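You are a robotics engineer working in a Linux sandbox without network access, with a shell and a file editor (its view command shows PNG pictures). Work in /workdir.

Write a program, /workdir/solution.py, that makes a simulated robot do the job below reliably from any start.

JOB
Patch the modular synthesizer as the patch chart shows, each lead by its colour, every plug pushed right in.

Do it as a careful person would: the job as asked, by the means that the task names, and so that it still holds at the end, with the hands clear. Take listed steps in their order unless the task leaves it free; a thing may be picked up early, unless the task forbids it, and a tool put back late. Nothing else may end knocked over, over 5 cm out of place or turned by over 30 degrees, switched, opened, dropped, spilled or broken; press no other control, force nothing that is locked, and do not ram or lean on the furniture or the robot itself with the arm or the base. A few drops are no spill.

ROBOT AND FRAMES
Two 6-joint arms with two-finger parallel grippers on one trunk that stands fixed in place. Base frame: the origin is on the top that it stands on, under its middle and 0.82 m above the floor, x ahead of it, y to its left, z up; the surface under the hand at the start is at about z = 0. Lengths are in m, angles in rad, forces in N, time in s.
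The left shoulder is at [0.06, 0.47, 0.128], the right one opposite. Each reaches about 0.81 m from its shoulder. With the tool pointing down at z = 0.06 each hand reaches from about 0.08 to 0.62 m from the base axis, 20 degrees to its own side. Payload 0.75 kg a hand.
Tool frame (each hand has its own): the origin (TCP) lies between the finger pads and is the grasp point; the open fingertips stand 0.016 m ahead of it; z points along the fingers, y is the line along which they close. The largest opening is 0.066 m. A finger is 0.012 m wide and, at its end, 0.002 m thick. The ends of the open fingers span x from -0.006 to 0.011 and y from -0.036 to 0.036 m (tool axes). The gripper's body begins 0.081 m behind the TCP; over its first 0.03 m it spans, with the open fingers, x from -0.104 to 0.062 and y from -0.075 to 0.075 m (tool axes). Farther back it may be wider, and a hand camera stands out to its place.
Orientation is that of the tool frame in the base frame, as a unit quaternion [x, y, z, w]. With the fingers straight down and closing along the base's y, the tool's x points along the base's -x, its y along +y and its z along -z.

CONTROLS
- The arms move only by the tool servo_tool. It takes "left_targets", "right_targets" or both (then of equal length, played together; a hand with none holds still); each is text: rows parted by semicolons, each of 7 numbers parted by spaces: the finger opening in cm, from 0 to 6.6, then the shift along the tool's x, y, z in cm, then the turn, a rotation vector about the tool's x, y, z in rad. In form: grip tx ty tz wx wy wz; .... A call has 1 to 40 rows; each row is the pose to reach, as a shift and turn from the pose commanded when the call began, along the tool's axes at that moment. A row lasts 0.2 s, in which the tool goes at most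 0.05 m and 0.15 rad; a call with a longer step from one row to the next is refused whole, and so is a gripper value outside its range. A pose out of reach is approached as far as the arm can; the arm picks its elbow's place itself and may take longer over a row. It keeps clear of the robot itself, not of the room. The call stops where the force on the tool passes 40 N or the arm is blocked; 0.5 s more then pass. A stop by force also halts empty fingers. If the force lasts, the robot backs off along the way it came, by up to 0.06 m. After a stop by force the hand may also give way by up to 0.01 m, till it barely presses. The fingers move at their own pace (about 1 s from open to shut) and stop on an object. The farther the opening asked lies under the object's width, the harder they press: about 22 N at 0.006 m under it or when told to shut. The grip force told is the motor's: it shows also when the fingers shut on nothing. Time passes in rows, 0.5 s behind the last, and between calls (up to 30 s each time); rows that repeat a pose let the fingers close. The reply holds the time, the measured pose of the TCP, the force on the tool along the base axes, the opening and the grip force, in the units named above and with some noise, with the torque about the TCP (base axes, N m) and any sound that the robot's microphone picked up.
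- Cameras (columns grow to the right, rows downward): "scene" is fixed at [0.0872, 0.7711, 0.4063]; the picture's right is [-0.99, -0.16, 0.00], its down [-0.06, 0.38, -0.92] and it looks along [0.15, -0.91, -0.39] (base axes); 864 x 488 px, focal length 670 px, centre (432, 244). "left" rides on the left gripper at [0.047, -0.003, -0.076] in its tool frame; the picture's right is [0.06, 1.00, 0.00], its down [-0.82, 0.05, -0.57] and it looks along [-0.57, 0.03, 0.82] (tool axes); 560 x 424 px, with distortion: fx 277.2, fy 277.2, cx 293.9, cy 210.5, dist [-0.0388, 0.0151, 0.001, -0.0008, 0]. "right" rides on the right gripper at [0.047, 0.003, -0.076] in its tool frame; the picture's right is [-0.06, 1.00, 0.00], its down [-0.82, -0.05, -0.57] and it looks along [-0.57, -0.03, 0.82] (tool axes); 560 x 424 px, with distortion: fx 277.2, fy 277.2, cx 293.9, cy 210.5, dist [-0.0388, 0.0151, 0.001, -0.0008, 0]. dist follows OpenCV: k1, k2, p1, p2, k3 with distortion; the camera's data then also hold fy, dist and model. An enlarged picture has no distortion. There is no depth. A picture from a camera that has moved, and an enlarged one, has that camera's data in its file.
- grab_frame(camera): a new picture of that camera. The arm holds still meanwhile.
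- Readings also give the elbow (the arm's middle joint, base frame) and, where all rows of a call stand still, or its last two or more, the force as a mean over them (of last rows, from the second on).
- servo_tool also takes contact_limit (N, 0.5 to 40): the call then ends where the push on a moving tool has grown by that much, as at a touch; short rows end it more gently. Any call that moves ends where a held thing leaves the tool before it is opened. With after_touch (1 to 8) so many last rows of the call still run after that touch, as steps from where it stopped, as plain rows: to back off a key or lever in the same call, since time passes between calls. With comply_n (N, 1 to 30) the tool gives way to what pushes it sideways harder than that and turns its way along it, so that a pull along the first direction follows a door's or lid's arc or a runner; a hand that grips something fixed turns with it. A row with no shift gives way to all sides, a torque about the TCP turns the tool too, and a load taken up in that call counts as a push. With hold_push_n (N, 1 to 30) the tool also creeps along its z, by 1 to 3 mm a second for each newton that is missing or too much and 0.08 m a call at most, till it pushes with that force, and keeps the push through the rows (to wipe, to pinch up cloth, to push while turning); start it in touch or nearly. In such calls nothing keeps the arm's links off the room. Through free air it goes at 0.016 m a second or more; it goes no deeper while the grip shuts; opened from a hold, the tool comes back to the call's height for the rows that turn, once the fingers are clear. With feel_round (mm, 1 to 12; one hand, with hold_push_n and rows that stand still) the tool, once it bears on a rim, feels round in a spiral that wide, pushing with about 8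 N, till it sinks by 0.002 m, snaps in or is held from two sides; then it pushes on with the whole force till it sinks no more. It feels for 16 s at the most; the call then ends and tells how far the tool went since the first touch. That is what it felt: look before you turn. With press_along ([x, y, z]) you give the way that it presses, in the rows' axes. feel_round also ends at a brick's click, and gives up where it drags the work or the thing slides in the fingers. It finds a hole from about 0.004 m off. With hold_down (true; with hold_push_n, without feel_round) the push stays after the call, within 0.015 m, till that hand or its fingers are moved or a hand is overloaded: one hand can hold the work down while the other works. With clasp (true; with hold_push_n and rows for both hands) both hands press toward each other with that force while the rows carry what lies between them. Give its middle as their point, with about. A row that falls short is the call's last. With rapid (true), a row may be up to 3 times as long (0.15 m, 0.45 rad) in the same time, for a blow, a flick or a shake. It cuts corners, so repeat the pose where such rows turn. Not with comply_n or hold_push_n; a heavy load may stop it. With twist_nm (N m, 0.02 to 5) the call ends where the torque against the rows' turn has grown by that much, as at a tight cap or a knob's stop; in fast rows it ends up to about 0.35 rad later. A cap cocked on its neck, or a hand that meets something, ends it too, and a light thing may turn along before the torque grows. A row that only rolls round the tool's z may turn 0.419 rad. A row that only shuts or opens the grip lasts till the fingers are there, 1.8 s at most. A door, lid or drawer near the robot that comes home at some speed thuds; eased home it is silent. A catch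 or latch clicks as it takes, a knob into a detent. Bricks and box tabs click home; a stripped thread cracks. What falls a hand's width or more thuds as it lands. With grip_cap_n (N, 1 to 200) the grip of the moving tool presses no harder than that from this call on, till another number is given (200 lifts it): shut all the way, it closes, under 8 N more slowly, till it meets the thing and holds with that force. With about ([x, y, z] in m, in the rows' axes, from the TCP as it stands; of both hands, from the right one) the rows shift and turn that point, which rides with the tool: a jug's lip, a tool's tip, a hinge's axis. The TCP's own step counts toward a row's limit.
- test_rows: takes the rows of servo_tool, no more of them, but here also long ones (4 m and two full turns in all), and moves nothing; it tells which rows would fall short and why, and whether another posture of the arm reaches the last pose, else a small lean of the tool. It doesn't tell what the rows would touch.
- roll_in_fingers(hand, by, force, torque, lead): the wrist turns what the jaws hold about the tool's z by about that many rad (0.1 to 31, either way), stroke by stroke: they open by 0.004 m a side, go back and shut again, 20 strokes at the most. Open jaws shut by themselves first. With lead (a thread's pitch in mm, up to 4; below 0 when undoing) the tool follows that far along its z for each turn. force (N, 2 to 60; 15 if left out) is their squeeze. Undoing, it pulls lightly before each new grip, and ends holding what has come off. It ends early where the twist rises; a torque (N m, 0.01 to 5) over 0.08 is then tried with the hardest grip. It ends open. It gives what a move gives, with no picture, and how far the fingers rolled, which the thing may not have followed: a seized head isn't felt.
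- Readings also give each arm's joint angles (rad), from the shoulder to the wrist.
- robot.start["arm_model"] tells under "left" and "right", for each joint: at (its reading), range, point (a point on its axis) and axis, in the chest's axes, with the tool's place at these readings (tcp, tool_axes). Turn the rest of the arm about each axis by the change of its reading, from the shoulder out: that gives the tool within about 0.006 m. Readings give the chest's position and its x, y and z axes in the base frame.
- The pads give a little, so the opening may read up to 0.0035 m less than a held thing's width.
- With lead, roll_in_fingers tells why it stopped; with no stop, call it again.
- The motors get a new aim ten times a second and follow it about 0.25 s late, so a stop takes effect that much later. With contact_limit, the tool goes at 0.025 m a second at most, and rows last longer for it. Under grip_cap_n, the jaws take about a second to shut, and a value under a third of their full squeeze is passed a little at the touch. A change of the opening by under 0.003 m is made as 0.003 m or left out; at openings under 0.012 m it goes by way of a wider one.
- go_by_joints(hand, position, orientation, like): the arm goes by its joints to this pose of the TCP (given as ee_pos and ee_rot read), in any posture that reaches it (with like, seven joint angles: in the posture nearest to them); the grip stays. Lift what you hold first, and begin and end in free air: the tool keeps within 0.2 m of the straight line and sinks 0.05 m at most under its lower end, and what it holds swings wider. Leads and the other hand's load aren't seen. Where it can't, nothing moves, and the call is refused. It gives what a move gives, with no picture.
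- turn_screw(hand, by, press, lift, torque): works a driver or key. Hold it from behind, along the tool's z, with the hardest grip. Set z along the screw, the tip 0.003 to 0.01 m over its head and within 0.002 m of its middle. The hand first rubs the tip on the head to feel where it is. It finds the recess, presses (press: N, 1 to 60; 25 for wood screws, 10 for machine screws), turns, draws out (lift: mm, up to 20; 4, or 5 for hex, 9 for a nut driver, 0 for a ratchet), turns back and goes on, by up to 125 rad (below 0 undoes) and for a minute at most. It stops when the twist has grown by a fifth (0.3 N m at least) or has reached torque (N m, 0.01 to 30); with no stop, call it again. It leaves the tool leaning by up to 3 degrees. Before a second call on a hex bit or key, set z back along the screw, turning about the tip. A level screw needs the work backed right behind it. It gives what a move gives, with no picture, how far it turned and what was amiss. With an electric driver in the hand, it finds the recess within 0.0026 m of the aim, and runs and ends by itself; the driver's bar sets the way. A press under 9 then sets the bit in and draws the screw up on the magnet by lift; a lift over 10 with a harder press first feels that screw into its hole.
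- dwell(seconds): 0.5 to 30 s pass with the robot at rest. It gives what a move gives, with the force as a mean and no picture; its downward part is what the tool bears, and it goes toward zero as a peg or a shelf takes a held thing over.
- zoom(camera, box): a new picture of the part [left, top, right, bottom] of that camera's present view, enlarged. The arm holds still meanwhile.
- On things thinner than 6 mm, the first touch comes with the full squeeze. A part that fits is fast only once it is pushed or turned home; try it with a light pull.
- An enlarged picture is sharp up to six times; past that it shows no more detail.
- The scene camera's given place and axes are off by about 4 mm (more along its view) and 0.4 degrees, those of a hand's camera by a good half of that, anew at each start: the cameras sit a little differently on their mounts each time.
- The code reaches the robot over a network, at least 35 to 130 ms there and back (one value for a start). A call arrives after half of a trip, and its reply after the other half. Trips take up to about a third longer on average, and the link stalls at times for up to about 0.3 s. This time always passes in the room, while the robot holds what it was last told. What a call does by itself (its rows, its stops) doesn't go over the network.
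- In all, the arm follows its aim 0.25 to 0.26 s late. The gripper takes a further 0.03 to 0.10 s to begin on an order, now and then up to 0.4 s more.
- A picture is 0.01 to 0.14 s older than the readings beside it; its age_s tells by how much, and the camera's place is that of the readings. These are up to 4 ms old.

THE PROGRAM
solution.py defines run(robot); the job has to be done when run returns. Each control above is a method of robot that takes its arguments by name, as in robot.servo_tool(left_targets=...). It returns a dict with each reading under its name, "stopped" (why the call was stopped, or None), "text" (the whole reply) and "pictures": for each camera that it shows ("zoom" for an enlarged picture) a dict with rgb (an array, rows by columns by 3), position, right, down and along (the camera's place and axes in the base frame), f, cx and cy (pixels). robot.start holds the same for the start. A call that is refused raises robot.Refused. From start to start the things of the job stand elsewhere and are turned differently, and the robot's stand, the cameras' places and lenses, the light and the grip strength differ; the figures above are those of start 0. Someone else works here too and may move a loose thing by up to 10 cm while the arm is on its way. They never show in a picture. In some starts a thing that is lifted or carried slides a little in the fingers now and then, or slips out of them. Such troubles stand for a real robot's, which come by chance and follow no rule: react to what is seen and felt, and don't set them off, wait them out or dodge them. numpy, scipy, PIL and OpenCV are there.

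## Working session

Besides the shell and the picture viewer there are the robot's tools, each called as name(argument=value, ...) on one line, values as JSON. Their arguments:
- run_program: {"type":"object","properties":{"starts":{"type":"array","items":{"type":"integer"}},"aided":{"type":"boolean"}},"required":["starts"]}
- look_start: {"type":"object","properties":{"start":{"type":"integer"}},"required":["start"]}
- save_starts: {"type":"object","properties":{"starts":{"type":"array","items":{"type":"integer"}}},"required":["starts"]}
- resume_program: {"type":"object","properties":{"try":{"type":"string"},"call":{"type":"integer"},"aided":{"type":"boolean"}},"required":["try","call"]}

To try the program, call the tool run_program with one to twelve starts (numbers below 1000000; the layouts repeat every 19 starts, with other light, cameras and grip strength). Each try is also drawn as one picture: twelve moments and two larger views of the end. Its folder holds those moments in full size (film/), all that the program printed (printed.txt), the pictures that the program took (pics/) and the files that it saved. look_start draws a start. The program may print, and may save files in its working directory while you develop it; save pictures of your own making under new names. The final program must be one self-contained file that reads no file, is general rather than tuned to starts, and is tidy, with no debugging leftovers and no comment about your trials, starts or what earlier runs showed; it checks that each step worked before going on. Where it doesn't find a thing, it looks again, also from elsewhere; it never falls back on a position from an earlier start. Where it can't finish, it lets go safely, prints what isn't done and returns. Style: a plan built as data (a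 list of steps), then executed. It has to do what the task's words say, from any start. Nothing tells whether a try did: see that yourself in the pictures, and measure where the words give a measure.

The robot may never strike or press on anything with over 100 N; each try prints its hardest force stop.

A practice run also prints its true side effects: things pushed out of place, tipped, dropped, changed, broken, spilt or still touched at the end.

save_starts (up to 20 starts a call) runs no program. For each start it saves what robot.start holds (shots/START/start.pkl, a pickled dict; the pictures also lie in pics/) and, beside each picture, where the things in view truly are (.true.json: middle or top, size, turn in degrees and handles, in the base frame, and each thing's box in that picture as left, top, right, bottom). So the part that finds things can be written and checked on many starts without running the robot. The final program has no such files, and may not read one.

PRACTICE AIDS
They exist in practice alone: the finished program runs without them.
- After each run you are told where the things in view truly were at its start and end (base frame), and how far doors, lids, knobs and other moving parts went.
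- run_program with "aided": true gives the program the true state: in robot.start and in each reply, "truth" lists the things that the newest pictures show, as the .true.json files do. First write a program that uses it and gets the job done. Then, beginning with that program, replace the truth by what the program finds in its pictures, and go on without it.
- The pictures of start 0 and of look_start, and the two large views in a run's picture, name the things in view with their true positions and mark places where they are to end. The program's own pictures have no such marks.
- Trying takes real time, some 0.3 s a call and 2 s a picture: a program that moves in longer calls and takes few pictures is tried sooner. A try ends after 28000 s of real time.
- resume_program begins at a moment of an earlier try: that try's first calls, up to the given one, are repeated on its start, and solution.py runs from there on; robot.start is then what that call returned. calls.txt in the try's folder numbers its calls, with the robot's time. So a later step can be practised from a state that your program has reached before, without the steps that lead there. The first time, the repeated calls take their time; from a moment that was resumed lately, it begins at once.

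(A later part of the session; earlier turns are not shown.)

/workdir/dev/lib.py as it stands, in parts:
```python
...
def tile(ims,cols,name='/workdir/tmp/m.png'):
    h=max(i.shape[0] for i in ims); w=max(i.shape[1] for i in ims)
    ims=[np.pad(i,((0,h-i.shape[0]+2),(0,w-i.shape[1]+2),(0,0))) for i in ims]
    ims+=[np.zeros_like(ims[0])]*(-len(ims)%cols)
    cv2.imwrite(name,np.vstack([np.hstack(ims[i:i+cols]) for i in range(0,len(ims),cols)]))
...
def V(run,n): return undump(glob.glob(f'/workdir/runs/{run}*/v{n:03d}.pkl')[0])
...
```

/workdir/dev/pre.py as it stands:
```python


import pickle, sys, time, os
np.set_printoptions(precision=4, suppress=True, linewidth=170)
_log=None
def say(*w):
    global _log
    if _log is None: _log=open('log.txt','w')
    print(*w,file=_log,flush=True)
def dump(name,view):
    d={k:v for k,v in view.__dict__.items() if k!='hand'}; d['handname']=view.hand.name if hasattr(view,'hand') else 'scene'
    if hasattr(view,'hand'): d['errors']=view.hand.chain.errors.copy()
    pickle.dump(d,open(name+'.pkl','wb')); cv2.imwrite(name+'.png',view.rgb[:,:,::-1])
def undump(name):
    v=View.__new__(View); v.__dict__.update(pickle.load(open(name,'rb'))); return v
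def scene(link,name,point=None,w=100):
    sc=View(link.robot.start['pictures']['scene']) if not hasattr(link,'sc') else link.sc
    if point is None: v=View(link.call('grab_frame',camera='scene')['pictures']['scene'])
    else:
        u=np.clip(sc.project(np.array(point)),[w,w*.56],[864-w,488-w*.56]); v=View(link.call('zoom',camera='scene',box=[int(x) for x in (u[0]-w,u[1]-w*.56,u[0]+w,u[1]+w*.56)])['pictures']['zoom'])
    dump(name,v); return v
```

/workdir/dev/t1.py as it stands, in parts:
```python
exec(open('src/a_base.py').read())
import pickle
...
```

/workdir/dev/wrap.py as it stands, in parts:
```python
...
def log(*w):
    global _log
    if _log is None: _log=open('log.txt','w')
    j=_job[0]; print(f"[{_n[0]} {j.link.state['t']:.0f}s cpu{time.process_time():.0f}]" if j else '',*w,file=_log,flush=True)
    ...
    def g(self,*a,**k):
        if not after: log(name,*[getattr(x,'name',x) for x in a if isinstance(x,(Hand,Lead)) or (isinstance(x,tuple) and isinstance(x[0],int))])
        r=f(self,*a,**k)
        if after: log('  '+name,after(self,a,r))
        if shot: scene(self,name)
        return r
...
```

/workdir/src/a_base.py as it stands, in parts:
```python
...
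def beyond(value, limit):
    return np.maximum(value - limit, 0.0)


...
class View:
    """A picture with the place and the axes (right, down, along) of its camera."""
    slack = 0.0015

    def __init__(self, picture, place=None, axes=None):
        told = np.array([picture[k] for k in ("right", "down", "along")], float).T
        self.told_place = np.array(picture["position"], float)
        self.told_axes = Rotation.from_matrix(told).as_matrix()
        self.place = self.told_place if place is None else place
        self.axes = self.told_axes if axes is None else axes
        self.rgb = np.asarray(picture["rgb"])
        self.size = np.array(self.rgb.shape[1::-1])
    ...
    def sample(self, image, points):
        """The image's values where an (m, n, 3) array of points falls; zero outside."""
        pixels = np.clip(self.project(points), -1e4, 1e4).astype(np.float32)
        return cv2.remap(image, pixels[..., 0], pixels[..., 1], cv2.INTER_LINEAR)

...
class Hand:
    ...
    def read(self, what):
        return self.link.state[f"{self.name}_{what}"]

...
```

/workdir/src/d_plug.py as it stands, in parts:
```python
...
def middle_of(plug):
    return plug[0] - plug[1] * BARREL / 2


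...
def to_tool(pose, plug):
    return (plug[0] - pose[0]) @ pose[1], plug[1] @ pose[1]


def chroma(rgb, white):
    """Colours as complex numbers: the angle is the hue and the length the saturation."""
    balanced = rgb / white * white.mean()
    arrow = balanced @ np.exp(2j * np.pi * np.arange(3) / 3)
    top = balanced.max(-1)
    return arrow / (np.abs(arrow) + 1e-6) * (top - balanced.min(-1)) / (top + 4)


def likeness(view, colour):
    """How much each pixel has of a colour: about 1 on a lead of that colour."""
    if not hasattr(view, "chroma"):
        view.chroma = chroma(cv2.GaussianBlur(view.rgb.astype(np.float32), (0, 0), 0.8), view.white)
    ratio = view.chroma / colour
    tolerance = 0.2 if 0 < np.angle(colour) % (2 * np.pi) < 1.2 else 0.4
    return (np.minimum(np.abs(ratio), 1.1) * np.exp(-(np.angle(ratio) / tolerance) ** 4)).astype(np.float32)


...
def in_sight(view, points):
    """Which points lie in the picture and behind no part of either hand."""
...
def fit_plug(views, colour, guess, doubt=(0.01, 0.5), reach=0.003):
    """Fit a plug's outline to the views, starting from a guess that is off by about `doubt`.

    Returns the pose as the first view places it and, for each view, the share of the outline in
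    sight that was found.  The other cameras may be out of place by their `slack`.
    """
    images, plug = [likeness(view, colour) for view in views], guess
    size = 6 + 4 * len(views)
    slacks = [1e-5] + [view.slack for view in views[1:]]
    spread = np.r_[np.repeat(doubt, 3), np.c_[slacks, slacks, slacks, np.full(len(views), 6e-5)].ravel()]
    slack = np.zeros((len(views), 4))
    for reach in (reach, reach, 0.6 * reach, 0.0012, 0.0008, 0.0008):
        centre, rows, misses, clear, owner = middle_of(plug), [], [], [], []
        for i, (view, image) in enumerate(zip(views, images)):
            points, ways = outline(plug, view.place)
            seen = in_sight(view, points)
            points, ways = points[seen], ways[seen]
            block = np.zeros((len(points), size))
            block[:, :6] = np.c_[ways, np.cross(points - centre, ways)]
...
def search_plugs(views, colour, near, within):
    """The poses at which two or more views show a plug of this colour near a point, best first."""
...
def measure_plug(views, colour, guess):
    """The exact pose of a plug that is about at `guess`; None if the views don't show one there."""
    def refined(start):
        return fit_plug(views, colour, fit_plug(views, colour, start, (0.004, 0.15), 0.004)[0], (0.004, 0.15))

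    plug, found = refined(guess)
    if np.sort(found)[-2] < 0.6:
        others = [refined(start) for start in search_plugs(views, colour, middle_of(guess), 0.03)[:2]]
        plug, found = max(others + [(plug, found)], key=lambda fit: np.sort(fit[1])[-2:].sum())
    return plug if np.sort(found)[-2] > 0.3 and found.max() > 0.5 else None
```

```bash
cd /workdir; cat dev/wrap.py dev/build.sh dev/lib.py dev/sv.py; ls runs; ls runs/017*/ | head -50; cut -c1-220 runs/017*/log.txt | head -150
```

```text
import pickle, sys, time, os, traceback
np.set_printoptions(precision=3, suppress=True, linewidth=200)
_log=None; _n=[0,0]; _job=[None]; _print=say
def log(*w):
    global _log
    if _log is None: _log=open('log.txt','w')
    j=_job[0]; print(f"[{_n[0]} {j.link.state['t']:.0f}s cpu{time.process_time():.0f}]" if j else '',*w,file=_log,flush=True)
def say(*w):
    log('SAY',*w); _print(*w)
def dump(name,view,png=False):
    d={k:v for k,v in view.__dict__.items() if k not in('hand','chroma')}; d['handname']=view.hand.name if hasattr(view,'hand') else 'scene'
    d['rgb']=cv2.imencode('.jpg',view.rgb[:,:,::-1],[cv2.IMWRITE_JPEG_QUALITY,97,cv2.IMWRITE_JPEG_SAMPLING_FACTOR,0x111111])[1]
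    pickle.dump(d,open(name+'.pkl','wb'))
def mm(x): return np.round(np.asarray(x)*1000,1)
def desc(h): return f"{mm(h[0])}{np.round(np.degrees([np.arctan2(h[1][0],h[1][2]),h[1][1]]))}"
_call=Link.call
def call(self,control,**a):
    r=_call(self,control,**a); _n[0]+=1
    ex=[l for l in r['text'].split('\n') if not l.startswith(('t:','left_','right_','chest','left joints','right joints'))]
    if r.get('stopped') or (control=='servo_tool' and any(k in r['text'] for k in('out of reach','thud','click','sound'))): log('REPLY',r.get('stopped'),ex)
    return r
Link.call=call
_look=Hand.look
def look(self,*a):
    v=_look(self,*a); _n[1]+=1; v.n=_n[1]; dump(f'v{v.n:03d}',v); return v
Hand.look=look
def scene(job,tag):
    if not SCENE: return
    sc=View(job.scene0); u=np.clip(sc.project(job.panel.centre+[0,0,.05]),[230,130],[864-230,488-130])
    v=job.link.call('zoom',camera='scene',box=[int(x) for x in (u[0]-230,u[1]-130,u[0]+230,u[1]+130)])['pictures']['zoom']
    cv2.imwrite(f's{_n[0]:04d}_{tag}.jpg',v['rgb'][:,:,::-1])
_measure=measure_plug
def measure_plug(views,colour,guess):
    p=_measure(views,colour,guess)
    q=None if p is None else fit_plug(views,colour,p,(.001,.02),.001)[1]
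    log('  measure',[v.n for v in views],None if p is None else (mm(p[0]),np.round(p[1],2),'d',mm(p[0]-guess[0]),np.round(q,2)))
    for v in views: v.fit=p if p is not None else guess; v.colour=colour; v.guess=guess; dump(f'v{v.n:03d}',v)
    return p
_search=search_plugs
def search_plugs(views,colour,near,within):
    r=_search(views,colour,near,within); im=[likeness(v,colour) for v in views]
    log('  search',name_of(colour),[v.n for v in views],[(mm(p[0]).round().tolist(),np.round(p[1],1).tolist(),round(float(plug_scores(views,im,middle_of(p)[None],p[1][None])[0]),2)) for p in r]); return r
def traced(name,after=None,shot=False):
    f=getattr(Job,name)
    def g(self,*a,**k):
        if not after: log(name,*[getattr(x,'name',x) for x in a if isinstance(x,(Hand,Lead)) or (isinstance(x,tuple) and isinstance(x[0],int))])
        r=f(self,*a,**k)
        if after: log('  '+name,after(self,a,r))
        if shot: scene(self,name)
        return r
    setattr(Job,name,g)
for _m in('calibrate','read_chart','survey','find_panel','locate','press_again','lay_down','recover','plug_in'): traced(_m)
for _m in('pick_up','hand_over','set_plug'): traced(_m,shot=True)
traced('close_on',lambda s,a,r:(a[0].name,desc(a[1]),'w',a[0].read('width'),'at',mm(a[0].pose()[0]),'z',np.round(a[0].pose()[1][:,2],2),'err',mm(a[0].pose()[0]-a[2][0])))
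traced('fit_held',lambda s,a,r:(a[0].name,desc(a[0].hold)))
traced('enter',lambda s,a,r:(r,mm(s.height(*a)),a[0].read('contact_force'),'x',np.round(a[2][:,0],2)))
traced('push',lambda s,a,r:(mm(s.height(*a[:3])),a[0].read('contact_force')))
traced('jack_views',lambda s,a,r:mm(r[1]-s.panel.jack(a[1])))
traced('check_panel',lambda s,a,r:(r,mm(s.panel.stand)))
def save(job,k):
    link=job.link; robot=link.robot; link.robot=None; st=link.state; link.state={k:v for k,v in st.items() if k!='pictures'}
    pickle.dump(({k:v for k,v in job.__dict__.items() if k not in('hands','link','room','leads','plugged','panel')}|{'panel':job.panel.stand},
        [{k:v for k,v in h.__dict__.items() if k not in('link','other','chain','lens')}|{'errors':h.chain.errors} for h in job.hands],
        [l.__dict__ for l in job.leads],{j:l.name for j,l in job.plugged.items()},_n,getattr(job,'order',None)),open(f'state{k:02d}.pkl','wb'))
    link.robot=robot; link.state=st; log('STATE',k,'call',_n[0])
def load(robot,f):
    d,hs,ls,pl,n,_=pickle.load(open(f,'rb')); start=dict(robot.start); start['pictures']=d['start0']['pictures']; start['arm_model']=d['start0']['arm_model']
    class R: pass
    r=R(); r.start=d['start0']; job=Job(r); job.link.robot=robot; job.link.state=robot.start; job.__dict__.update(d); job.panel=Panel(*job.panel)
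    for h,x in zip(job.hands,hs): h.chain.errors=x.pop('errors'); h.__dict__.update(x)
    job.leads=[Lead(l['colour'],*l['jacks']) for l in ls]
    for a,l in zip(job.leads,ls): a.__dict__.update(l)
    job.plugged={j:[l for l in job.leads if l.name==n_][0] for j,n_ in pl.items()}; _n[:]=n; job.refurnish(); return job
def run(robot):
    try:
        if RESUME:
            job=_job[0]=load(robot,RESUME); k=int(RESUME[-6:-4])
        else:
            job=_job[0]=Job(robot); job.start0=robot.start; job.scene0=robot.start['pictures']['scene']
            execute(job,[("calibrate",),("read_chart",),("survey",)]); k=0
            job.order=[(a[1].name,a[2]) for a in job.patch_steps()]
            log('panel',job.panel.stand,'white',[h.white for h in job.hands],'chart',job.chart[[0,2,4,6]].tolist()); log([(l.name,np.round(abs(l.colour),2),l.place) for l in job.leads]); log(job.order); save(job,0)
        for name,jack in job.order[k:k+STEPS]:
            lead=[l for l in job.leads if l.name==name][0]
            job.plug_in(lead,jack); k+=1; save(job,k)
        if k==12: job.withdraw()
    except Exception:
        log(traceback.format_exc()); print(traceback.format_exc()[-600:])
#!/bin/bash
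# usage: build.sh STEPS [RESUME] 
cd /workdir; (cat src/*.py dev/wrap.py; echo "STEPS=${1:-12}; RESUME='${2}'; SCENE=${SCENE:-1}") > solution.py; python3 -m pyflakes solution.py 2>/dev/null | head; python3 -c "import ast;ast.parse(open('solution.py').read())"
import glob,os
for _f in sorted(glob.glob('/workdir/src/*.py')): exec(open(_f).read().replace('__name__','"x"'))
exec(open('/workdir/dev/pre.py').read())
say=print
def lastrun(): return sorted(glob.glob('/workdir/runs/0*'))[-1]
def rect(v,o,ea,eb,ra,rb,step,tick):
    a=np.arange(ra[0],ra[1],step); b=np.arange(rb[0],rb[1],step)
    im=v.sample(v.rgb,o+a[None,:,None]*ea+b[:,None,None]*eb)[:,:,::-1].copy()
    im=(255*(im/255.)**.6).astype(np.uint8); ov=im.copy()
    for k in range(int(np.ceil(ra[0]/tick)),int(ra[1]/tick)+1):
        x=int(round((k*tick-ra[0])/step)); cv2.line(ov,(x,0),(x,len(b)),(0,255,255) if k==0 else (255,255,0),1); cv2.putText(im,f'{k*tick*1000:.0f}',(x+1,12),0,.35,(0,0,255),1)
    for k in range(int(np.ceil(rb[0]/tick)),int(rb[1]/tick)+1):
        y=int(round((k*tick-rb[0])/step)); cv2.line(ov,(0,y),(len(a),y),(0,255,255) if k==0 else (255,255,0),1); cv2.putText(im,f'{k*tick*1000:.0f}',(1,y-1),0,.35,(0,0,255),1)
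    return cv2.addWeighted(im,.75,ov,.25,0)
def tile(ims,cols,name='/workdir/tmp/m.png'):
    h=max(i.shape[0] for i in ims); w=max(i.shape[1] for i in ims)
    ims=[np.pad(i,((0,h-i.shape[0]+2),(0,w-i.shape[1]+2),(0,0))) for i in ims]
    ims+=[np.zeros_like(ims[0])]*(-len(ims)%cols)
    cv2.imwrite(name,np.vstack([np.hstack(ims[i:i+cols]) for i in range(0,len(ims),cols)]))
def draw_plug(v,plug,im=None,col=(0,255,255)):
    im=(255*(v.rgb[:,:,::-1]/255.)**.7).astype(np.uint8) if im is None else im
    pts,w=outline(plug,v.place); seen=in_sight(v,pts)
    for u,s in zip(v.project(pts),seen): cv2.circle(im,tuple((u*16).astype(int)),20,col if s else (0,0,255),-1,cv2.LINE_AA,4)
    a,b=v.project(np.array([plug[0],plug[0]+PIN*plug[1]])); cv2.line(im,tuple((a*16).astype(int)),tuple((b*16).astype(int)),(0,255,0),1,cv2.LINE_AA,4)
    return im
def white_of(v,P):
    px=[v.sample(v.rgb.astype(np.float32),(P.jack(k)+np.array([[[0,.012,0],[0,-.012,0]]])))[0] for k in P.rings(v)]
    return np.median(np.vstack(px),0)

def undump(name):
    v=View.__new__(View); v.__dict__.update(pickle.load(open(name,'rb')))
    if v.rgb.ndim<3: v.rgb=cv2.imdecode(v.rgb,1)[:,:,::-1].copy()
    return v
def V(run,n): return undump(glob.glob(f'/workdir/runs/{run}*/v{n:03d}.pkl')[0])
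def offline(run,k):
    src=''.join(open(f).read() for f in sorted(glob.glob('/workdir/src/*.py')))
    d,hs,ls,pl,n,_=pickle.load(open(glob.glob(f'/workdir/runs/{run}*/state{k:02d}.pkl')[0],'rb'))
    class R: pass
    r=R(); r.start=d['start0']; job=Job(r); job.__dict__.update(d); job.panel=Panel(*job.panel)
    for h,x in zip(job.hands,hs): h.chain.errors=x.pop('errors'); h.__dict__.update(x)
    job.leads=[Lead(l['colour'],*l['jacks']) for l in ls]
    for a,l in zip(job.leads,ls): a.__dict__.update(l)
    job.plugged={j:[l for l in job.leads if l.name==n_][0] for j,n_ in pl.items()}; job.refurnish(); return job
exec(open('/workdir/dev/lib.py').read())
run=sys.argv[1]; cols=int(sys.argv[2]); w=int(sys.argv[3]); ims=[]
for a in sys.argv[4:]:
    if a[0]=='s':
        for f in sorted(glob.glob(f'/workdir/runs/{run}*/{a}*.jpg')):
            im=cv2.imread(f); im=(255*(im/255.)**.75).astype(np.uint8); im=cv2.resize(im,(w,im.shape[0]*w//im.shape[1]),interpolation=cv2.INTER_AREA); cv2.putText(im,os.path.basename(f)[:-4],(3,14),0,.5,(255,255,255),1); ims.append(im)
        continue
    lo,_,hi=a.partition('-')
    for n in range(int(lo),int(hi or lo)+1):
        v=V(run,n); im=draw_plug(v,v.fit) if getattr(v,'fit',None) is not None else (255*(v.rgb[:,:,::-1]/255.)**.75).astype(np.uint8)
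        im=cv2.resize(im,(w,im.shape[0]*w//im.shape[1]),interpolation=cv2.INTER_AREA); cv2.putText(im,f'{n} {v.handname}',(3,14),0,.5,(255,255,255),1); ims.append(im)
tile(ims,cols)
002_start1
003_start0
004_start0
005_start0
005_start10
006_start0
007_start0
008_start0
009_start0
010_start0
011_start0
012_start0
013_start0
014_start0
015_start0
016_start0
017_start0
calls.txt
film
film.png
log.txt
pics
printed.txt
s0106_pick_up.jpg
s0126_hand_over.jpg
s0197_set_plug.jpg
s0220_pick_up.jpg
s0273_pick_up.jpg
s0322_pick_up.jpg
s0362_hand_over.jpg
s0384_hand_over.jpg
s0427_pick_up.jpg
s0449_hand_over.jpg
s0479_set_plug.jpg
solution.py
state00.pkl
state01.pkl
state02.pkl
v001.pkl
v002.pkl
v003.pkl
v004.pkl
v005.pkl
v006.pkl
v007.pkl
v008.pkl
v009.pkl
v010.pkl
v011.pkl
v012.pkl
v013.pkl
v014.pkl
v015.pkl
v016.pkl
v017.pkl
v018.pkl
v019.pkl
v020.pkl
v021.pkl
v022.pkl
v023.pkl
v024.pkl
v025.pkl
v026.pkl
v027.pkl
v028.pkl
v029.pkl
[0 0s cpu0] calibrate
[59 98s cpu9] read_chart
[74 116s cpu11] survey
[80 125s cpu12]   search red [23, 24] [([170.0, 154.0, 20.0], [0.2, -0.9, 0.4], 0.96), ([212.0, 154.0, 14.0], [0.1, -1.0, 0.1], 0.96), ([200.0, 193.0, 83.0], [0.5, -0.3, 0.8], 0.6)]
[80 125s cpu12]   search yellow [23, 24] []
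[80 125s cpu12]   search blue [23, 24] [([303.0, 160.0, 18.0], [0.0, -1.0, 0.3], 0.91), ([260.0, 158.0, 19.0], [0.1, -1.0, 0.3], 0.89)]
[80 125s cpu13]   search green [23, 24] []
[80 125s cpu13]   search purple [23, 24] [([395.0, 164.0, 15.0], [0.0, -1.0, 0.1], 0.93), ([352.0, 162.0, 13.0], [0.0, -1.0, 0.1], 0.93)]
[80 125s cpu13]   search orange [23, 24] []
[86 135s cpu14]   search red [25, 26] []
[86 135s cpu14]   search yellow [25, 26] [([189.0, -239.0, 12.0], [-0.1, 1.0, 0.0], 0.89), ([234.0, -236.0, 14.0], [-0.1, 1.0, 0.1], 0.87)]
[86 135s cpu14]   search blue [25, 26] []
[86 135s cpu14]   search green [25, 26] [([325.0, -231.0, 14.0], [-0.1, 1.0, 0.0], 0.85), ([282.0, -235.0, 14.0], [-0.1, 1.0, 0.1], 0.84)]
[86 135s cpu14]   search purple [25, 26] []
[86 135s cpu15]   search orange [25, 26] [([373.0, -228.0, 13.0], [-0.0, 1.0, -0.0], 0.87), ([417.0, -227.0, 14.0], [-0.1, 1.0, 0.1], 0.86)]
[86 135s cpu15] panel [ 0.276 -0.038  0.058] white [array([150.839, 138.506, 106.164], dtype=float32), array([192.004, 184.219, 146.656], dtype=float32)] chart [[0.6514727208536284, 0.12292698621109423, 0.290309784025751
[86 135s cpu15] [('red', np.float64(0.74), array([0.168, 0.165, 0.015])), ('yellow', np.float64(0.86), array([ 0.19 , -0.251,  0.011])), ('blue', np.float64(0.67), array([0.303, 0.171, 0.014])), ('green', np.float64(0.56
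[86 135s cpu15] [('purple', (3, 1)), ('purple', (4, 1)), ('red', (0, 0)), ('red', (1, 0)), ('yellow', (2, 0)), ('yellow', (0, 1)), ('orange', (5, 0)), ('orange', (3, 2)), ('green', (5, 1)), ('green', (2, 1)), ('blue', (1
[86 135s cpu15] STATE 0 call 86
[86 135s cpu15] plug_in purple (3, 1)
[86 135s cpu15] pick_up purple (3, 1)
[86 135s cpu15] locate purple
[92 144s cpu16]   search purple [27, 28] [([395.0, 165.0, 14.0], [0.0, -1.0, 0.0], 0.93), ([351.0, 162.0, 14.0], [0.1, -1.0, 0.0], 0.93), ([490.0, 93.0, 42.0], [-0.4, -0.1, 0.9], 0.66)]
[98 150s cpu17]   measure [29, 30] (array([351.8, 161.1,  12.1]), array([ 0.06, -1.  ,  0.02]), 'd', array([ 0.4, -0.7, -2.2]), array([0.98, 0.93]))
[104 158s cpu17]   close_on ('left', '[-5.2  0.  11.5][90.  0.]', 'w', 0.0022, 'at', array([351.4, 156.1,  23.6]), 'z', array([ 0.  , -0.02, -1.  ]), 'err', array([-0.7, -0.1, -0.1]))
[106 159s cpu17] hand_over left right purple (3, 1)
[114 173s cpu18]   search purple [31, 32] [([222.0, -1.0, 165.0], [-1.0, -0.1, -0.1], 0.73)]
[114 173s cpu18]   measure [31, 32] (array([219.4,   1.9, 162.4]), array([-0.99,  0.  , -0.15]), 'd', array([-0.9,  0. ,  0.4]), array([0.55, 0.97]))
[114 173s cpu18]   fit_held ('left', '[-4.4 -0.2 11.1][89. -0.]')
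[119 179s cpu18]   close_on ('right', '[ 8.8  0.  23.3][25.  0.]', 'w', 0.0086, 'at', array([243.6,   0.5, 167.8]), 'z', array([-0.86,  0.38, -0.32]), 'err', array([-0.2,  0.4,  0.8]))
[124 182s cpu18]   measure [33, 34] (array([219.6,   2.4, 163.4]), array([-0.98,  0.04, -0.17]), 'd', array([ 0.7, -0.2,  0.6]), array([0.74, 0.66]))
[124 182s cpu18]   fit_held ('right', '[ 8.8  0.3 22.4][23. -0.]')
[126 184s cpu18] set_plug right purple (3, 1)
[131 194s cpu18]   check_panel (True, array([276.6, -39.7,  57. ]))
[136 198s cpu18]   jack_views [-0.   1.8 -0. ]
[136 198s cpu19]   measure [36, 37] (array([257.2, -63.1,  75.4]), array([-0.04, -0.12, -0.99]), 'd', array([-0. , -0.9,  0.3]), array([0.71, 0.59]))
[136 198s cpu19]   fit_held ('right', '[ 9.5 -0.  21.8][30. -1.]')
[142 211s cpu19]   enter (False, np.float64(11.4), [0.6, 0.8, 2.4], 'x', array([-0.37, -0.78, -0.51]))
[146 213s cpu19]   jack_views [ 0.2  1.8 -0. ]
[146 213s cpu19]   measure [38, 39] (array([258.1, -63.2,  76.4]), array([-0.04, -0.06, -1.  ]), 'd', array([-0.6, -1.2, -0. ]), array([0.95, 0.75]))
[146 213s cpu19]   fit_held ('right', '[10.6  0.  21.1][35. -0.]')
[156 233s cpu19]   enter (False, np.float64(11.4), [3.4, 5.3, -0.4], 'x', array([-0.35, -0.74, -0.57]))
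[160 235s cpu19]   jack_views [ 0.2  1.7 -0. ]
[160 235s cpu19]   measure [40, 41] (array([258.4, -63.1,  77.1]), array([-0.02, -0.04, -1.  ]), 'd', array([-0.3, -0.7,  0.3]), array([0.74, 0.88]))
[160 235s cpu19]   fit_held ('right', '[11.1  0.  20.4][38. -0.]')
[166 244s cpu19]   enter (True, np.float64(10.3), [-3.6, -9.0, 4.2], 'x', array([-0.34, -0.72, -0.61]))
[174 254s cpu19]   push (np.float64(3.3), [0.6, 2.8, -0.5])
[176 254s cpu19]   jack_views [0.2 2.4 0. ]
[176 254s cpu19]   measure [42, 43] (array([258.6, -62.4,  57.4]), array([-0.01, -0.03, -1.  ]), 'd', array([-0.1,  0.4, -0.6]), array([0.79, 0.84]))
[176 254s cpu19]   fit_held ('right', '[11.2  0.2 21.1][39. -0.]')
[181 260s cpu19]   push (np.float64(0.7), [0.2, 1.4, -1.0])
[183 260s cpu19]   jack_views [0.4 1.9 0. ]
[183 260s cpu20]   measure [44, 45] (array([258.5, -63.4,  55.2]), array([-0.  , -0.01, -1.  ]), 'd', array([-0.2, -0.4,  0.1]), array([0.7 , 0.84]))
[183 260s cpu20]   fit_held ('right', '[11.5  0.3 20.7][39. -0.]')
[188 266s cpu20]   push (np.float64(-0.3), [1.5, 4.5, -0.3])
[190 266s cpu20]   jack_views [-0.1  1.2  0. ]
[190 266s cpu20]   measure [46, 47] (array([257.9, -64.1,  54.5]), array([ 0.02,  0.02, -1.  ]), 'd', array([-0.1, -0. ,  0.6]), array([0.71, 0.81]))
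[190 266s cpu20]   fit_held ('right', '[11.2  0.3 20.2][38. -1.]')
[195 270s cpu20]   jack_views [ 0.3  2.  -0. ]
[196 271s cpu20]   measure [48, 49] (array([259. , -62.8,  54. ]), array([ 0.01,  0.02, -1.  ]), 'd', array([ 1.1,  1.3, -0.5]), array([0.93, 0.97]))
[197 271s cpu20] STATE 1 call 197
[197 271s cpu20] plug_in purple (4, 1)
[197 271s cpu20] pick_up purple (4, 1)
[197 271s cpu20] locate purple
[203 280s cpu22]   search purple [50, 51] [([380.0, 96.0, 14.0], [0.3, 0.9, -0.3], 0.92), ([506.0, 95.0, 2.0], [0.3, 0.2, -0.9], 0.67)]
[209 289s cpu23]   measure [52, 53] (array([380.3,  94.3,  14.2]), array([ 0.31,  0.83, -0.45]), 'd', array([-0.1, -1.5,  0.7]), array([0.97, 1.  ]))
[218 299s cpu23]   close_on ('left', '[ 0.3  0.  11.5][-90.   0.]', 'w', 0.0086, 'at', array([385. ,  98.8,  26.8]), 'z', array([-0.15, -0.43, -0.89]), 'err', array([ 2.8, -0.7,  2.6]))
[220 300s cpu23] hand_over left right purple (4, 1)
[228 312s cpu24]   measure [54, 55] (array([346. , -38.4, 116.6]), array([ 0.04,  0.71, -0.7 ]), 'd', array([-0.3, -0.1, -1.3]), array([0.83, 0.98]))
[228 312s cpu24]   fit_held ('left', '[-0.6 -0.3 12.5][-92.   0.]')
[229 314s cpu24] SAY purple lead, jack (4, 1): the plug has shifted in the fingers
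[229 314s cpu24] recover purple (4, 1)
[229 314s cpu24] hand_over left right purple (4, 1)
[238 328s cpu25]   measure [56, 57] (array([282.3, -22.2, 149.2]), array([ 0.  ,  0.86, -0.51]), 'd', array([ 0.3, -0.2, -0.7]), array([0.67, 0.95]))
[238 328s cpu25]   fit_held ('left', '[-0.8 -1.  12.8][-91.  -1.]')
[239 330s cpu25] SAY purple lead, jack (4, 1): the plug has shifted in the fingers
[239 330s cpu25] recover purple (4, 1)
[239 330s cpu25] hand_over left right purple (4, 1)
[247 338s cpu26]   search purple [58, 59] [([392.0, -50.0, 129.0], [0.5, -0.6, 0.6], 0.73)]
[247 338s cpu26]   measure [58, 59] (array([375.8, -26.3, 107.4]), array([-0.3 ,  0.75, -0.58]), 'd', array([-0.6,  0.7,  0.2]), array([0.47, 0.98]))
[247 338s cpu26]   fit_held ('left', '[-1.3 -0.3 12.5][-92.  -0.]')
[248 340s cpu26] SAY purple lead, jack (4, 1): the plug has shifted in the fingers
[248 340s cpu26] recover purple (4, 1)
[248 340s cpu26] lay_down left purple
[253 348s cpu26] pick_up purple (4, 1)
[253 348s cpu26] locate purple
[259 356s cpu28]   search purple [60, 61] [([402.0, 88.0, 18.0], [0.8, 0.3, -0.5], 0.91)]
[265 364s cpu28]   measure [62, 63] (array([401. ,  87.8,  14.4]), array([ 0.82,  0.24, -0.52]), 'd', array([-0.8, -0.7, -3.5]), array([1.  , 0.97]))
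[271 371s cpu28]   close_on ('left', '[ 0.7  0.  13. ][-60.   0.]', 'w', 0.0086, 'at', array([402.3,  87.9,  26.7]), 'z', array([-0.02, -0.01, -1.  ]), 'err', array([ 0.3, -0.2, -0.6]))
[273 373s cpu28] hand_over left right purple (4, 1)
[282 389s cpu29]   search purple [64, 65] [([341.0, -124.0, 140.0], [-0.7, 0.7, 0.0], 0.76)]
[282 389s cpu29]   measure [64, 65] (array([ 372.2, -143.8,  142. ]), array([ 0.9 , -0.42,  0.15]), 'd', array([-0.4,  0.1,  0.7]), array([0.5 , 0.91]))
[282 389s cpu29]   fit_held ('left', '[ 0.7 -0.5 12.4][-61.   0.]')
[290 403s cpu29] SAY purple lead, jack (4, 1): the right hand has no plug in its fingers
[290 403s cpu29] recover purple (4, 1)
[296 410s cpu29] pick_up purple (4, 1)
[296 410s cpu29] locate purple
[302 420s cpu31]   search purple [66, 67] [([427.0, -142.0, 15.0], [0.3, -0.9, -0.2], 0.93)]
[311 440s cpu32]   measure [68, 69] (array([ 427.6, -140.6,   12.2]), array([ 0.3 , -0.92, -0.25]), 'd', array([ 0.2,  1. , -3. ]), array([1.  , 0.97]))
[320 450s cpu32]   close_on ('right', '[-9.7  0.  11.5][-90.   0.]', 'w', 0.0086, 'at', array([ 425.9, -134.4,   26. ]), 'z', array([-0.08,  0.24, -0.97]), 'err', array([ 0.3, -0. ,  0.2]))
[322 451s cpu32] hand_over right right purple (4, 1)
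[330 463s cpu33]   search purple [70, 71] [([391.0, -62.0, 169.0], [0.9, 0.3, 0.3], 0.61)]
[330 463s cpu33]   measure [70, 71] (array([392.4, -64.6, 169.3]), array([0.95, 0.18, 0.24]), 'd', array([-1.8, -0.5,  0.5]), array([0.68, 0.81]))
[330 463s cpu33]   fit_held ('right', '[-8.   0.5 10.7][-90.   1.]')
[331 465s cpu33] SAY purple lead, jack (4, 1): the plug has shifted in the fingers
[331 465s cpu33] recover purple (4, 1)
[331 465s cpu33] hand_over right right purple (4, 1)
[339 473s cpu34]   search purple [72, 73] []
[339 473s cpu34]   measure [72, 73] (array([ 363.5, -113.6,  175.3]), array([0.91, 0.08, 0.4 ]), 'd', array([-0.2, -0.9, -0.3]), array([0.57, 0.64]))
[339 473s cpu34]   fit_held ('right', '[-7.6 -0.3 10.4][-89.  -1.]')
[340 475s cpu34] SAY purple lead, jack (4, 1): the plug has shifted in the fingers
[340 475s cpu34] recover purple (4, 1)
[340 475s cpu34] hand_over right right purple (4, 1)
[349 490s cpu34]   search purple [74, 75] [([422.0, -6.0, 169.0], [0.8, 0.4, 0.4], 0.67), ([392.0, -32.0, 154.0], [-0.5, -0.8, -0.2], 0.6)]
[349 490s cpu35]   measure [74, 75] (array([420.5,  -5.6, 168.5]), array([0.8 , 0.43, 0.43]), 'd', array([0.4, 0.8, 1.2]), array([0.85, 0.58]))
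[349 490s cpu35]   fit_held ('right', '[-8.7  0.7 10.3][-91.   1.]')
[355 498s cpu35]   close_on ('left', '[10.6  0.  15.8][-120.    0.]', 'w', 0.0022, 'at', array([431.1,   9.2, 176.5]), 'z', array([ 0.04, -0.95, -0.3 ]), 'err', array([ 1.1,  0.5, -0.2]))
[360 501s cpu35]   search purple [76, 77] [([419.0, -8.0, 170.0], [0.8, 0.4, 0.5], 0.85), ([390.0, -22.0, 157.0], [-0.8, -0.5, -0.3], 0.7)]
[360 501s cpu35]   measure [76, 77] (array([420.3,  -5.1, 169.2]), array([0.79, 0.46, 0.41]), 'd', array([-1.8,  0.9, -0. ]), array([0.5, 1. ]))
[360 501s cpu35]   fit_held ('left', '[12.4 -0.3 14.9][-122.    1.]')
[362 503s cpu35] hand_over left right purple (4, 1)
[371 517s cpu36]   measure [78, 79] (array([376.2,  22.4, 143.2]), array([-0.  ,  0.87, -0.49]), 'd', array([-0.2, -0. ,  0.3]), array([0.73, 0.97]))
[371 517s cpu36]   fit_held ('left', '[12.6 -0.1 14.8][-118.    1.]')
[377 524s cpu36]   close_on ('right', '[ 8.8  0.  23.3][25.  0.]', 'w', 0.0089, 'at', array([377. ,   1.3, 158. ]), 'z', array([-0.03,  0.58, -0.82]), 'err', array([ 0.7, -0.5,  0.8]))
[382 528s cpu36]   search purple [80, 81] [([376.0, 26.0, 148.0], [0.0, 0.9, 0.4], 0.85)]
[382 528s cpu36]   measure [80, 81] (array([376.7,  23. , 150.7]), array([0.05, 0.86, 0.51]), 'd', array([0.6, 1.4, 6.6]), array([0.58, 0.42]))
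[382 528s cpu36]   fit_held ('right', '[13.8  0.1 18.6][86. -1.]')
[384 529s cpu36] hand_over right right purple (4, 1)
[392 540s cpu37]   search purple [82, 83] [([307.0, -37.0, 194.0], [0.6, -0.2, 0.8], 0.72)]
[392 540s cpu37]   measure [82, 83] None
[392 540s cpu37] SAY purple lead, jack (4, 1): the purple plug can't be made out in the right hand
[392 540s cpu37] recover purple (4, 1)
[392 540s cpu37] lay_down right purple
[401 565s cpu37] pick_up purple (4, 1)
[401 565s cpu37] locate purple
[407 574s cpu39]   search purple [84, 85] [([444.0, -25.0, 18.0], [0.6, -0.8, 0.2], 0.87), ([259.0, -65.0, 85.0], [0.1, -0.1, 1.0], 0.63), ([496.0, 81.0, 35.0], [-0.1, -0.7, 0.7], 0.59)]
[417 599s cpu39]   measure [86, 87] (array([444.7, -26. ,  12.7]), array([ 0.66, -0.75,  0.02]), 'd', array([ 1. , -0.7, -4.9]), array([0.88, 0.75]))
[425 609s cpu39]   close_on ('left', '[11.5  0.   9.3][-75.   0.]', 'w', 0.0022, 'at', array([450.1, -31.9,  23.9]), 'z', array([ 0.18, -0.2 , -0.96]), 'err', array([-0.3,  0.5, -0.9]))
[427 610s cpu39] hand_over left right purple (4, 1)
[436 628s cpu40]   measure [88, 89] (array([ 338.4, -134.6,  149.1]), array([ 0.8 , -0.04, -0.6 ]), 'd', array([0.6, 1.7, 2.1]), array([1.  , 0.93]))
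[436 628s cpu40]   fit_held ('left', '[11.8 -0.6  6.6][-79.   0.]')
[442 635s cpu40]   close_on ('right', '[ 8.8  0.  23.3][25.  0.]', 'w', 0.0089, 'at', array([ 319. , -134.4,  164.9]), 'z', array([ 0.52,  0.23, -0.82]), 'err', array([-0.4,  0.4, -0.3]))
[447 638s cpu40]   measure [90, 91] (array([ 338.3, -135.2,  149.3]), array([ 0.78, -0.  , -0.62]), 'd', array([ 1.4, -1.3,  1. ]), array([0.79, 1.  ]))
[447 638s cpu40]   fit_held ('right', '[10.9  0.1 22.9][23. -1.]')
[449 640s cpu40] set_plug right purple (4, 1)
[454 648s cpu41]   check_panel (True, array([276.6, -39.7,  57. ]))
[458 651s cpu41]   jack_views [ 0.2  1.9 -0. ]
[458 651s cpu41]   measure [93, 94] (array([ 261.4, -112.9,   74.8]), array([-0.01, -0.06, -1.  ]), 'd', array([ 0.2,  0.5, -0.9]), array([0.94, 0.69]))
[458 651s cpu41]   fit_held ('right', '[10.9 -0.1 23.9][27. -0.]')
[463 661s cpu41]   enter (True, np.float64(10.0), [1.6, 2.4, 5.4], 'x', array([ 0.08, -0.89, -0.45]))
```

```bash
cd /workdir; cat dev/pre.py | head -5; cat > tmp/a.py <<'E'
exec(open('/workdir/dev/lib.py').read())
for n in (80,81,64,31,70,72):
    v=V('017',n); p=v.guess
    pts=p[0]-np.arange(0.001,0.033,0.003)[:,None]*p[1]
    rgb=cv2.GaussianBlur(v.rgb.astype(np.float32),(0,0),2)
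    s=v.sample(rgb,pts[None])[0]; c=chroma(s,v.white)/v.colour
    print(n,v.white,in_sight(v,pts).astype(int)); print(s.round().astype(int).tolist()); print(np.abs(c).round(2),np.angle(c).round(2))
E
python3 tmp/a.py
```

```text
import pickle, sys, time, os
np.set_printoptions(precision=4, suppress=True, linewidth=170)
_log=None
80 [192.0039 184.2188 146.6562] [1 1 1 1 1 1 1 1 1 1 1]
[[94, 45, 89], [91, 44, 86], [83, 40, 77], [57, 29, 48], [51, 27, 43], [44, 24, 36], [43, 27, 38], [27, 10, 24], [25, 9, 22], [23, 7, 20], [30, 12, 29]]
[1.01 1.   0.99 0.85 0.82 0.76 0.71 1.01 1.01 1.07 1.05] [0.06 0.07 0.08 0.21 0.22 0.25 0.1  0.2  0.23 0.21 0.07]
81 [150.8389 138.5063 106.1641] [1 1 1 1 1 1 1 1 1 1 1]
[[94, 51, 79], [90, 50, 75], [88, 49, 74], [86, 48, 72], [67, 36, 54], [45, 21, 34], [37, 17, 27], [33, 16, 24], [18, 5, 13], [16, 5, 11], [18, 6, 14]]
[0.86 0.84 0.83 0.82 0.82 0.86 0.81 0.77 0.98 0.91 0.95] [0.06 0.06 0.06 0.06 0.14 0.27 0.33 0.32 0.34 0.38 0.26]
64 [150.8389 138.5063 106.1641] [1 1 1 1 1 1 1 1 1 1 1]
[[27, 17, 16], [26, 16, 15], [26, 14, 15], [27, 14, 17], [33, 16, 25], [40, 17, 32], [57, 27, 49], [49, 20, 43], [50, 20, 43], [52, 21, 45], [53, 22, 46]]
[0.48 0.5  0.61 0.67 0.82 0.94 0.97 1.06 1.06 1.06 1.05] [0.99 0.92 0.88 0.56 0.24 0.17 0.08 0.1  0.1  0.1  0.11]
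31 [150.8389 138.5063 106.1641] [1 1 1 1 1 1 1 1 1 1 1]
[[30, 17, 20], [47, 25, 39], [53, 27, 44], [56, 28, 47], [60, 30, 50], [63, 31, 53], [65, 32, 55], [66, 32, 56], [68, 34, 57], [68, 33, 58], [71, 33, 61]]
[0.59 0.84 0.87 0.9  0.91 0.92 0.93 0.93 0.93 0.94 0.99] [0.46 0.11 0.12 0.09 0.09 0.08 0.09 0.09 0.08 0.08 0.08]
70 [192.0039 184.2188 146.6562] [1 1 1 1 1 1 1 1 1 1 1]
[[45, 25, 36], [38, 21, 30], [31, 16, 26], [29, 13, 25], [32, 15, 32], [46, 22, 49], [68, 34, 69], [81, 45, 82], [81, 41, 84], [83, 41, 85], [84, 43, 87]]
[0.72 0.7  0.79 0.92 1.01 1.06 1.03 0.95 1.04 1.05 1.04] [ 0.28  0.29  0.25  0.15 -0.01 -0.08 -0.05 -0.07 -0.06 -0.05 -0.06]
72 [192.0039 184.2188 146.6562] [1 1 1 1 1 1 1 1 1 1 1]
[[39, 22, 30], [33, 18, 26], [29, 16, 24], [27, 14, 23], [33, 16, 30], [39, 18, 39], [55, 27, 55], [70, 34, 70], [78, 40, 80], [86, 45, 88], [86, 45, 88]]
[0.67 0.7  0.73 0.8  0.9  1.02 1.02 1.04 1.02 1.02 1.02] [ 0.35  0.32  0.24  0.23  0.11 -0.01 -0.02 -0.02 -0.05 -0.05 -0.06]
```

```bash
cd /workdir; cp -r src tmp/src_017; python3 - <<'E'
import re
def sub(f,a,b):
    s=open(f).read(); assert s.count(a)==1,(f,a,s.count(a)); open(f,'w').write(s.replace(a,b))
A,B,C,D,E_,F,G=['src/'+n for n in ('a_base.py','b_panel.py','c_solids.py','d_plug.py','e_chart.py','f_room.py','g_job.py')]
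sub(A,'    slack = 0.0015\n','')
sub(D,'''        view.chroma = chroma(cv2.GaussianBlur(view.rgb.astype(np.float32), (0, 0), 0.8), view.white)
    ratio = view.chroma / colour
    tolerance = 0.2 if 0 < np.angle(colour) % (2 * np.pi) < 1.2 else 0.4
''','''        smooth = cv2.GaussianBlur(view.rgb.astype(np.float32), (0, 0), 0.8)
        view.chroma, view.light = chroma(smooth, view.white), (smooth / view.white).max(2).astype(np.float32)
    ratio = view.chroma / colour
    warm = -0.3 < np.angle(colour) < 1.2
    tolerance = 0.2 if warm else 0.4 + 1.5 * beyond(0.35, view.light)
''')
sub(D,'''sight that was found.  The other cameras may be out of place by their `slack`.''','''sight that was found.  The other cameras may be a little out of place.''')
sub(D,'''    slacks = [1e-5] + [view.slack for view in views[1:]]
    spread = np.r_[np.repeat(doubt, 3), np.c_[slacks, slacks, slacks, np.full(len(views), 6e-5)].ravel()]
''','''    spread = np.r_[np.repeat(doubt, 3), [1e-5, 1e-5, 1e-5, 0.0002], np.tile([0.0005, 0.0005, 0.0005, 0.0002], len(views) - 1)]
''')
sub(D,'''    if np.sort(found)[-2] < 0.6:
        others = [refined(start) for start in search_plugs(views, colour, middle_of(guess), 0.03)[:2]]
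        plug, found = max(others + [(plug, found)], key=lambda fit: np.sort(fit[1])[-2:].sum())
    return plug if np.sort(found)[-2] > 0.3 and found.max() > 0.5 else None
''','''    if np.sort(found)[-2] < 0.55:
        for other, shares in map(refined, search_plugs(views, colour, middle_of(guess), 0.03)[:2]):
            if np.sort(shares)[-2] > 0.5 and np.sort(shares)[-2:].sum() > max(np.sort(found)[-2:].sum() + 0.2, 1.25):
                plug, found = other, shares
    return plug if np.sort(found)[-2] > 0.25 and found.max() > 0.5 else None
''')
E
cat > tmp/a.py <<'E'
exec(open('/workdir/dev/lib.py').read())
import re
for l in open(glob.glob('/workdir/runs/017*/log.txt')[0]):
    m=re.search(r'measure \[(\d+), (\d+)\]',l)
    if not m: continue
    vs=[V('017',int(n)) for n in m.groups()]; g=vs[0].guess; col=vs[0].colour
    p=measure_plug(vs,col,g)
    if p is None: print(m.groups(),None); continue
    q=fit_plug(vs,col,p,(.001,.02),.001)[1]; h=to_tool((vs[0].tcp,vs[0].tool_axes),p)
    p2=measure_plug(vs[::-1],col,g)
    print(m.groups(),(p[0]*1e3).round(1),'d',((p[0]-g[0])*1e3).round(1),'swap',None if p2 is None else ((p2[0]-p[0])*1e3).round(1),q.round(2),'hold',(h[0]*1e3).round(1),np.degrees([np.arctan2(h[1][0],h[1][2]),h[1][1]]).round())
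E
python3 tmp/a.py
```

```text
('29', '30') [352.2 161.   11.2] d [ 0.8 -0.9 -3.1] swap [-0.8  0.5  0. ] [0.98 0.92] hold [ 43.4   2.1 102.9] [73.  2.]
('31', '32') [219.6   1.3 162.5] d [-0.7 -0.6  0.5] swap [0.3 0.5 0. ] [0.65 0.97] hold [-4.6 -0.8 11.3] [89. -1.]
('33', '34') [219.6   2.3 163.3] d [ 0.7 -0.4  0.5] swap [ 0.1 -0.2  0.1] [0.9  0.79] hold [ 9.   0.1 22.4] [23. -0.]
('36', '37') [257.3 -62.8  75.2] d [ 0.1 -0.6  0.1] swap [ 0.  -0.2  0.1] [0.8  0.77] hold [ 9.3 -0.  22.1] [28. -0.]
('38', '39') [258.1 -63.3  76.4] d [-0.6 -1.2 -0. ] swap [ 0.  -0.1  0. ] [0.93 0.86] hold [10.7 -0.  21.1] [34. -0.]
('40', '41') [258.4 -63.1  77. ] d [-0.3 -0.7  0.2] swap [ 0.  -0.1  0.1] [0.92 0.95] hold [11.1  0.  20.5] [37. -0.]
('42', '43') [258.7 -62.5  57.2] d [ 0.1  0.2 -0.8] swap [-0.2 -0.1  0.3] [0.86 0.77] hold [11.4  0.1 21.2] [38. -0.]
('44', '45') [258.5 -63.8  55.3] d [-0.2 -0.8  0.2] swap [-0.2  0.2 -0.1] [0.87 0.77] hold [11.8  0.1 20.5] [39. -0.]
('46', '47') [258.1 -64.2  54.3] d [ 0.1 -0.2  0.4] swap [-0.3 -0.   0.1] [0.77 0.84] hold [11.4  0.1 20.3] [36. -0.]
('48', '49') [258.9 -62.8  54.1] d [ 1.   1.4 -0.4] swap [ 0.2 -0.   0. ] [0.93 0.98] hold [12.   0.4 63.3] [38. -0.]
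('52', '53') [380.3  94.7  13.6] d [-0.  -1.2  0.1] swap [ 0.  -0.7  0.1] [0.97 1.  ] hold [  9.2  -0.5 118.9] [-57.   6.]
('54', '55') [345.9 -38.9 116.4] d [-0.4 -0.6 -1.6] swap [0.3 1.4 0.2] [0.94 0.93] hold [-0.4 -0.4 13. ] [-92.   0.]
('56', '57') [281.9 -22.4 149.6] d [-0.1 -0.4 -0.3] swap [0.4 0.8 0.3] [0.94 0.93] hold [-0.4 -0.5 12.9] [-92.  -0.]
('58', '59') [375.6 -27.5 107.4] d [-0.9 -0.6  0.2] swap [-0.2  1.2  0.5] [0.83 0.9 ] hold [-0.5 -0.1 13.4] [-91.   1.]
('62', '63') [401.   87.6  13.7] d [-0.9 -1.  -4.1] swap [0.1 0.5 0. ] [1.   0.97] hold [-26.6 -13.6  63.3] [-76. -55.]
('64', '65') [ 371.7 -144.1  142.2] d [-0.9 -0.2  0.9] swap [0.3 0.3 0.2] [0.71 0.97] hold [ 0.9 -1.  12.2] [-61.  -1.]
('68', '69') [ 427.8 -140.4   12.3] d [ 0.4  1.2 -2.9] swap [-0.3 -0.4 -0. ] [1.   0.93] hold [ 25.2 -17.4  75. ] [-141.  -56.]
('70', '71') [393.4 -64.8 169.1] d [-0.8 -0.7  0.3] swap [-1.2  0.1 -0. ] [0.68 0.81] hold [-8.9 -0.  10.8] [-90.  -0.]
('72', '73') [ 364.4 -113.3  175.7] d [ 0.6 -0.6  0.1] swap [-0.9  0.2 -0.5] [0.7  0.68] hold [-8.6 -0.1 10.6] [-90.  -0.]
('74', '75') [420.6  -5.3 167.9] d [0.5 1.2 0.6] swap [ 0.5 -0.6  0.9] [0.92 0.85] hold [-8.7  0.3 11. ] [-91.   0.]
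('76', '77') [420.3  -5.9 169.6] d [-1.8  0.1  0.4] swap [0.5 0.3 0. ] [0.88 0.97] hold [12.2 -1.  15.5] [-120.   -0.]
('78', '79') [376.7  22.6 143.4] d [0.2 0.2 0.5] swap [-0.8 -0.  -0. ] [0.77 0.97] hold [12.7 -0.5 14.5] [-118.    1.]
('80', '81') [376.1  23.1 145.2] d [-0.1  1.5  1.1] swap [ 0.6 -0.1  0.1] [0.77 0.65] hold [10.7 -0.2 23.2] [25. -0.]
('82', '83') None
('86', '87') [444.3 -25.9  14.4] d [ 0.6 -0.6 -3.1] swap [-0.   0.5 -0. ] [0.97 0.87] hold [  2.8 -20.7  70.2] [ 74. -51.]
('88', '89') [ 338.1 -134.7  149. ] d [0.4 1.6 2.1] swap [0.6 0.3 0.1] [1.   0.93] hold [12.1 -0.5  6.8] [-79.   0.]
('90', '91') [ 338.7 -135.1  149.4] d [ 1.7 -1.3  1.1] swap [-0.7 -0.1  0.1] [1. 1.] hold [11.2 -0.2 22.9] [23. -1.]
('93', '94') [ 261.4 -113.    74.8] d [ 0.1  0.4 -0.9] swap [ 0.1  0.  -0. ] [0.92 0.73] hold [10.9 -0.1 23.8] [27. -0.]
('95', '96') [ 261.1 -110.8   53.6] d [0.  0.2 0.2] swap [-0.2 -0.2  0.1] [0.92 0.61] hold [10.7 -0.2 23.8] [26. -1.]
('97', '98') [ 261.1 -110.8   53.4] d [ 0.   0.2 -0.3] swap [-0.1 -0.1  0.1] [0.97 0.7 ] hold [11.5 -0.7 63.7] [27. -1.]
```

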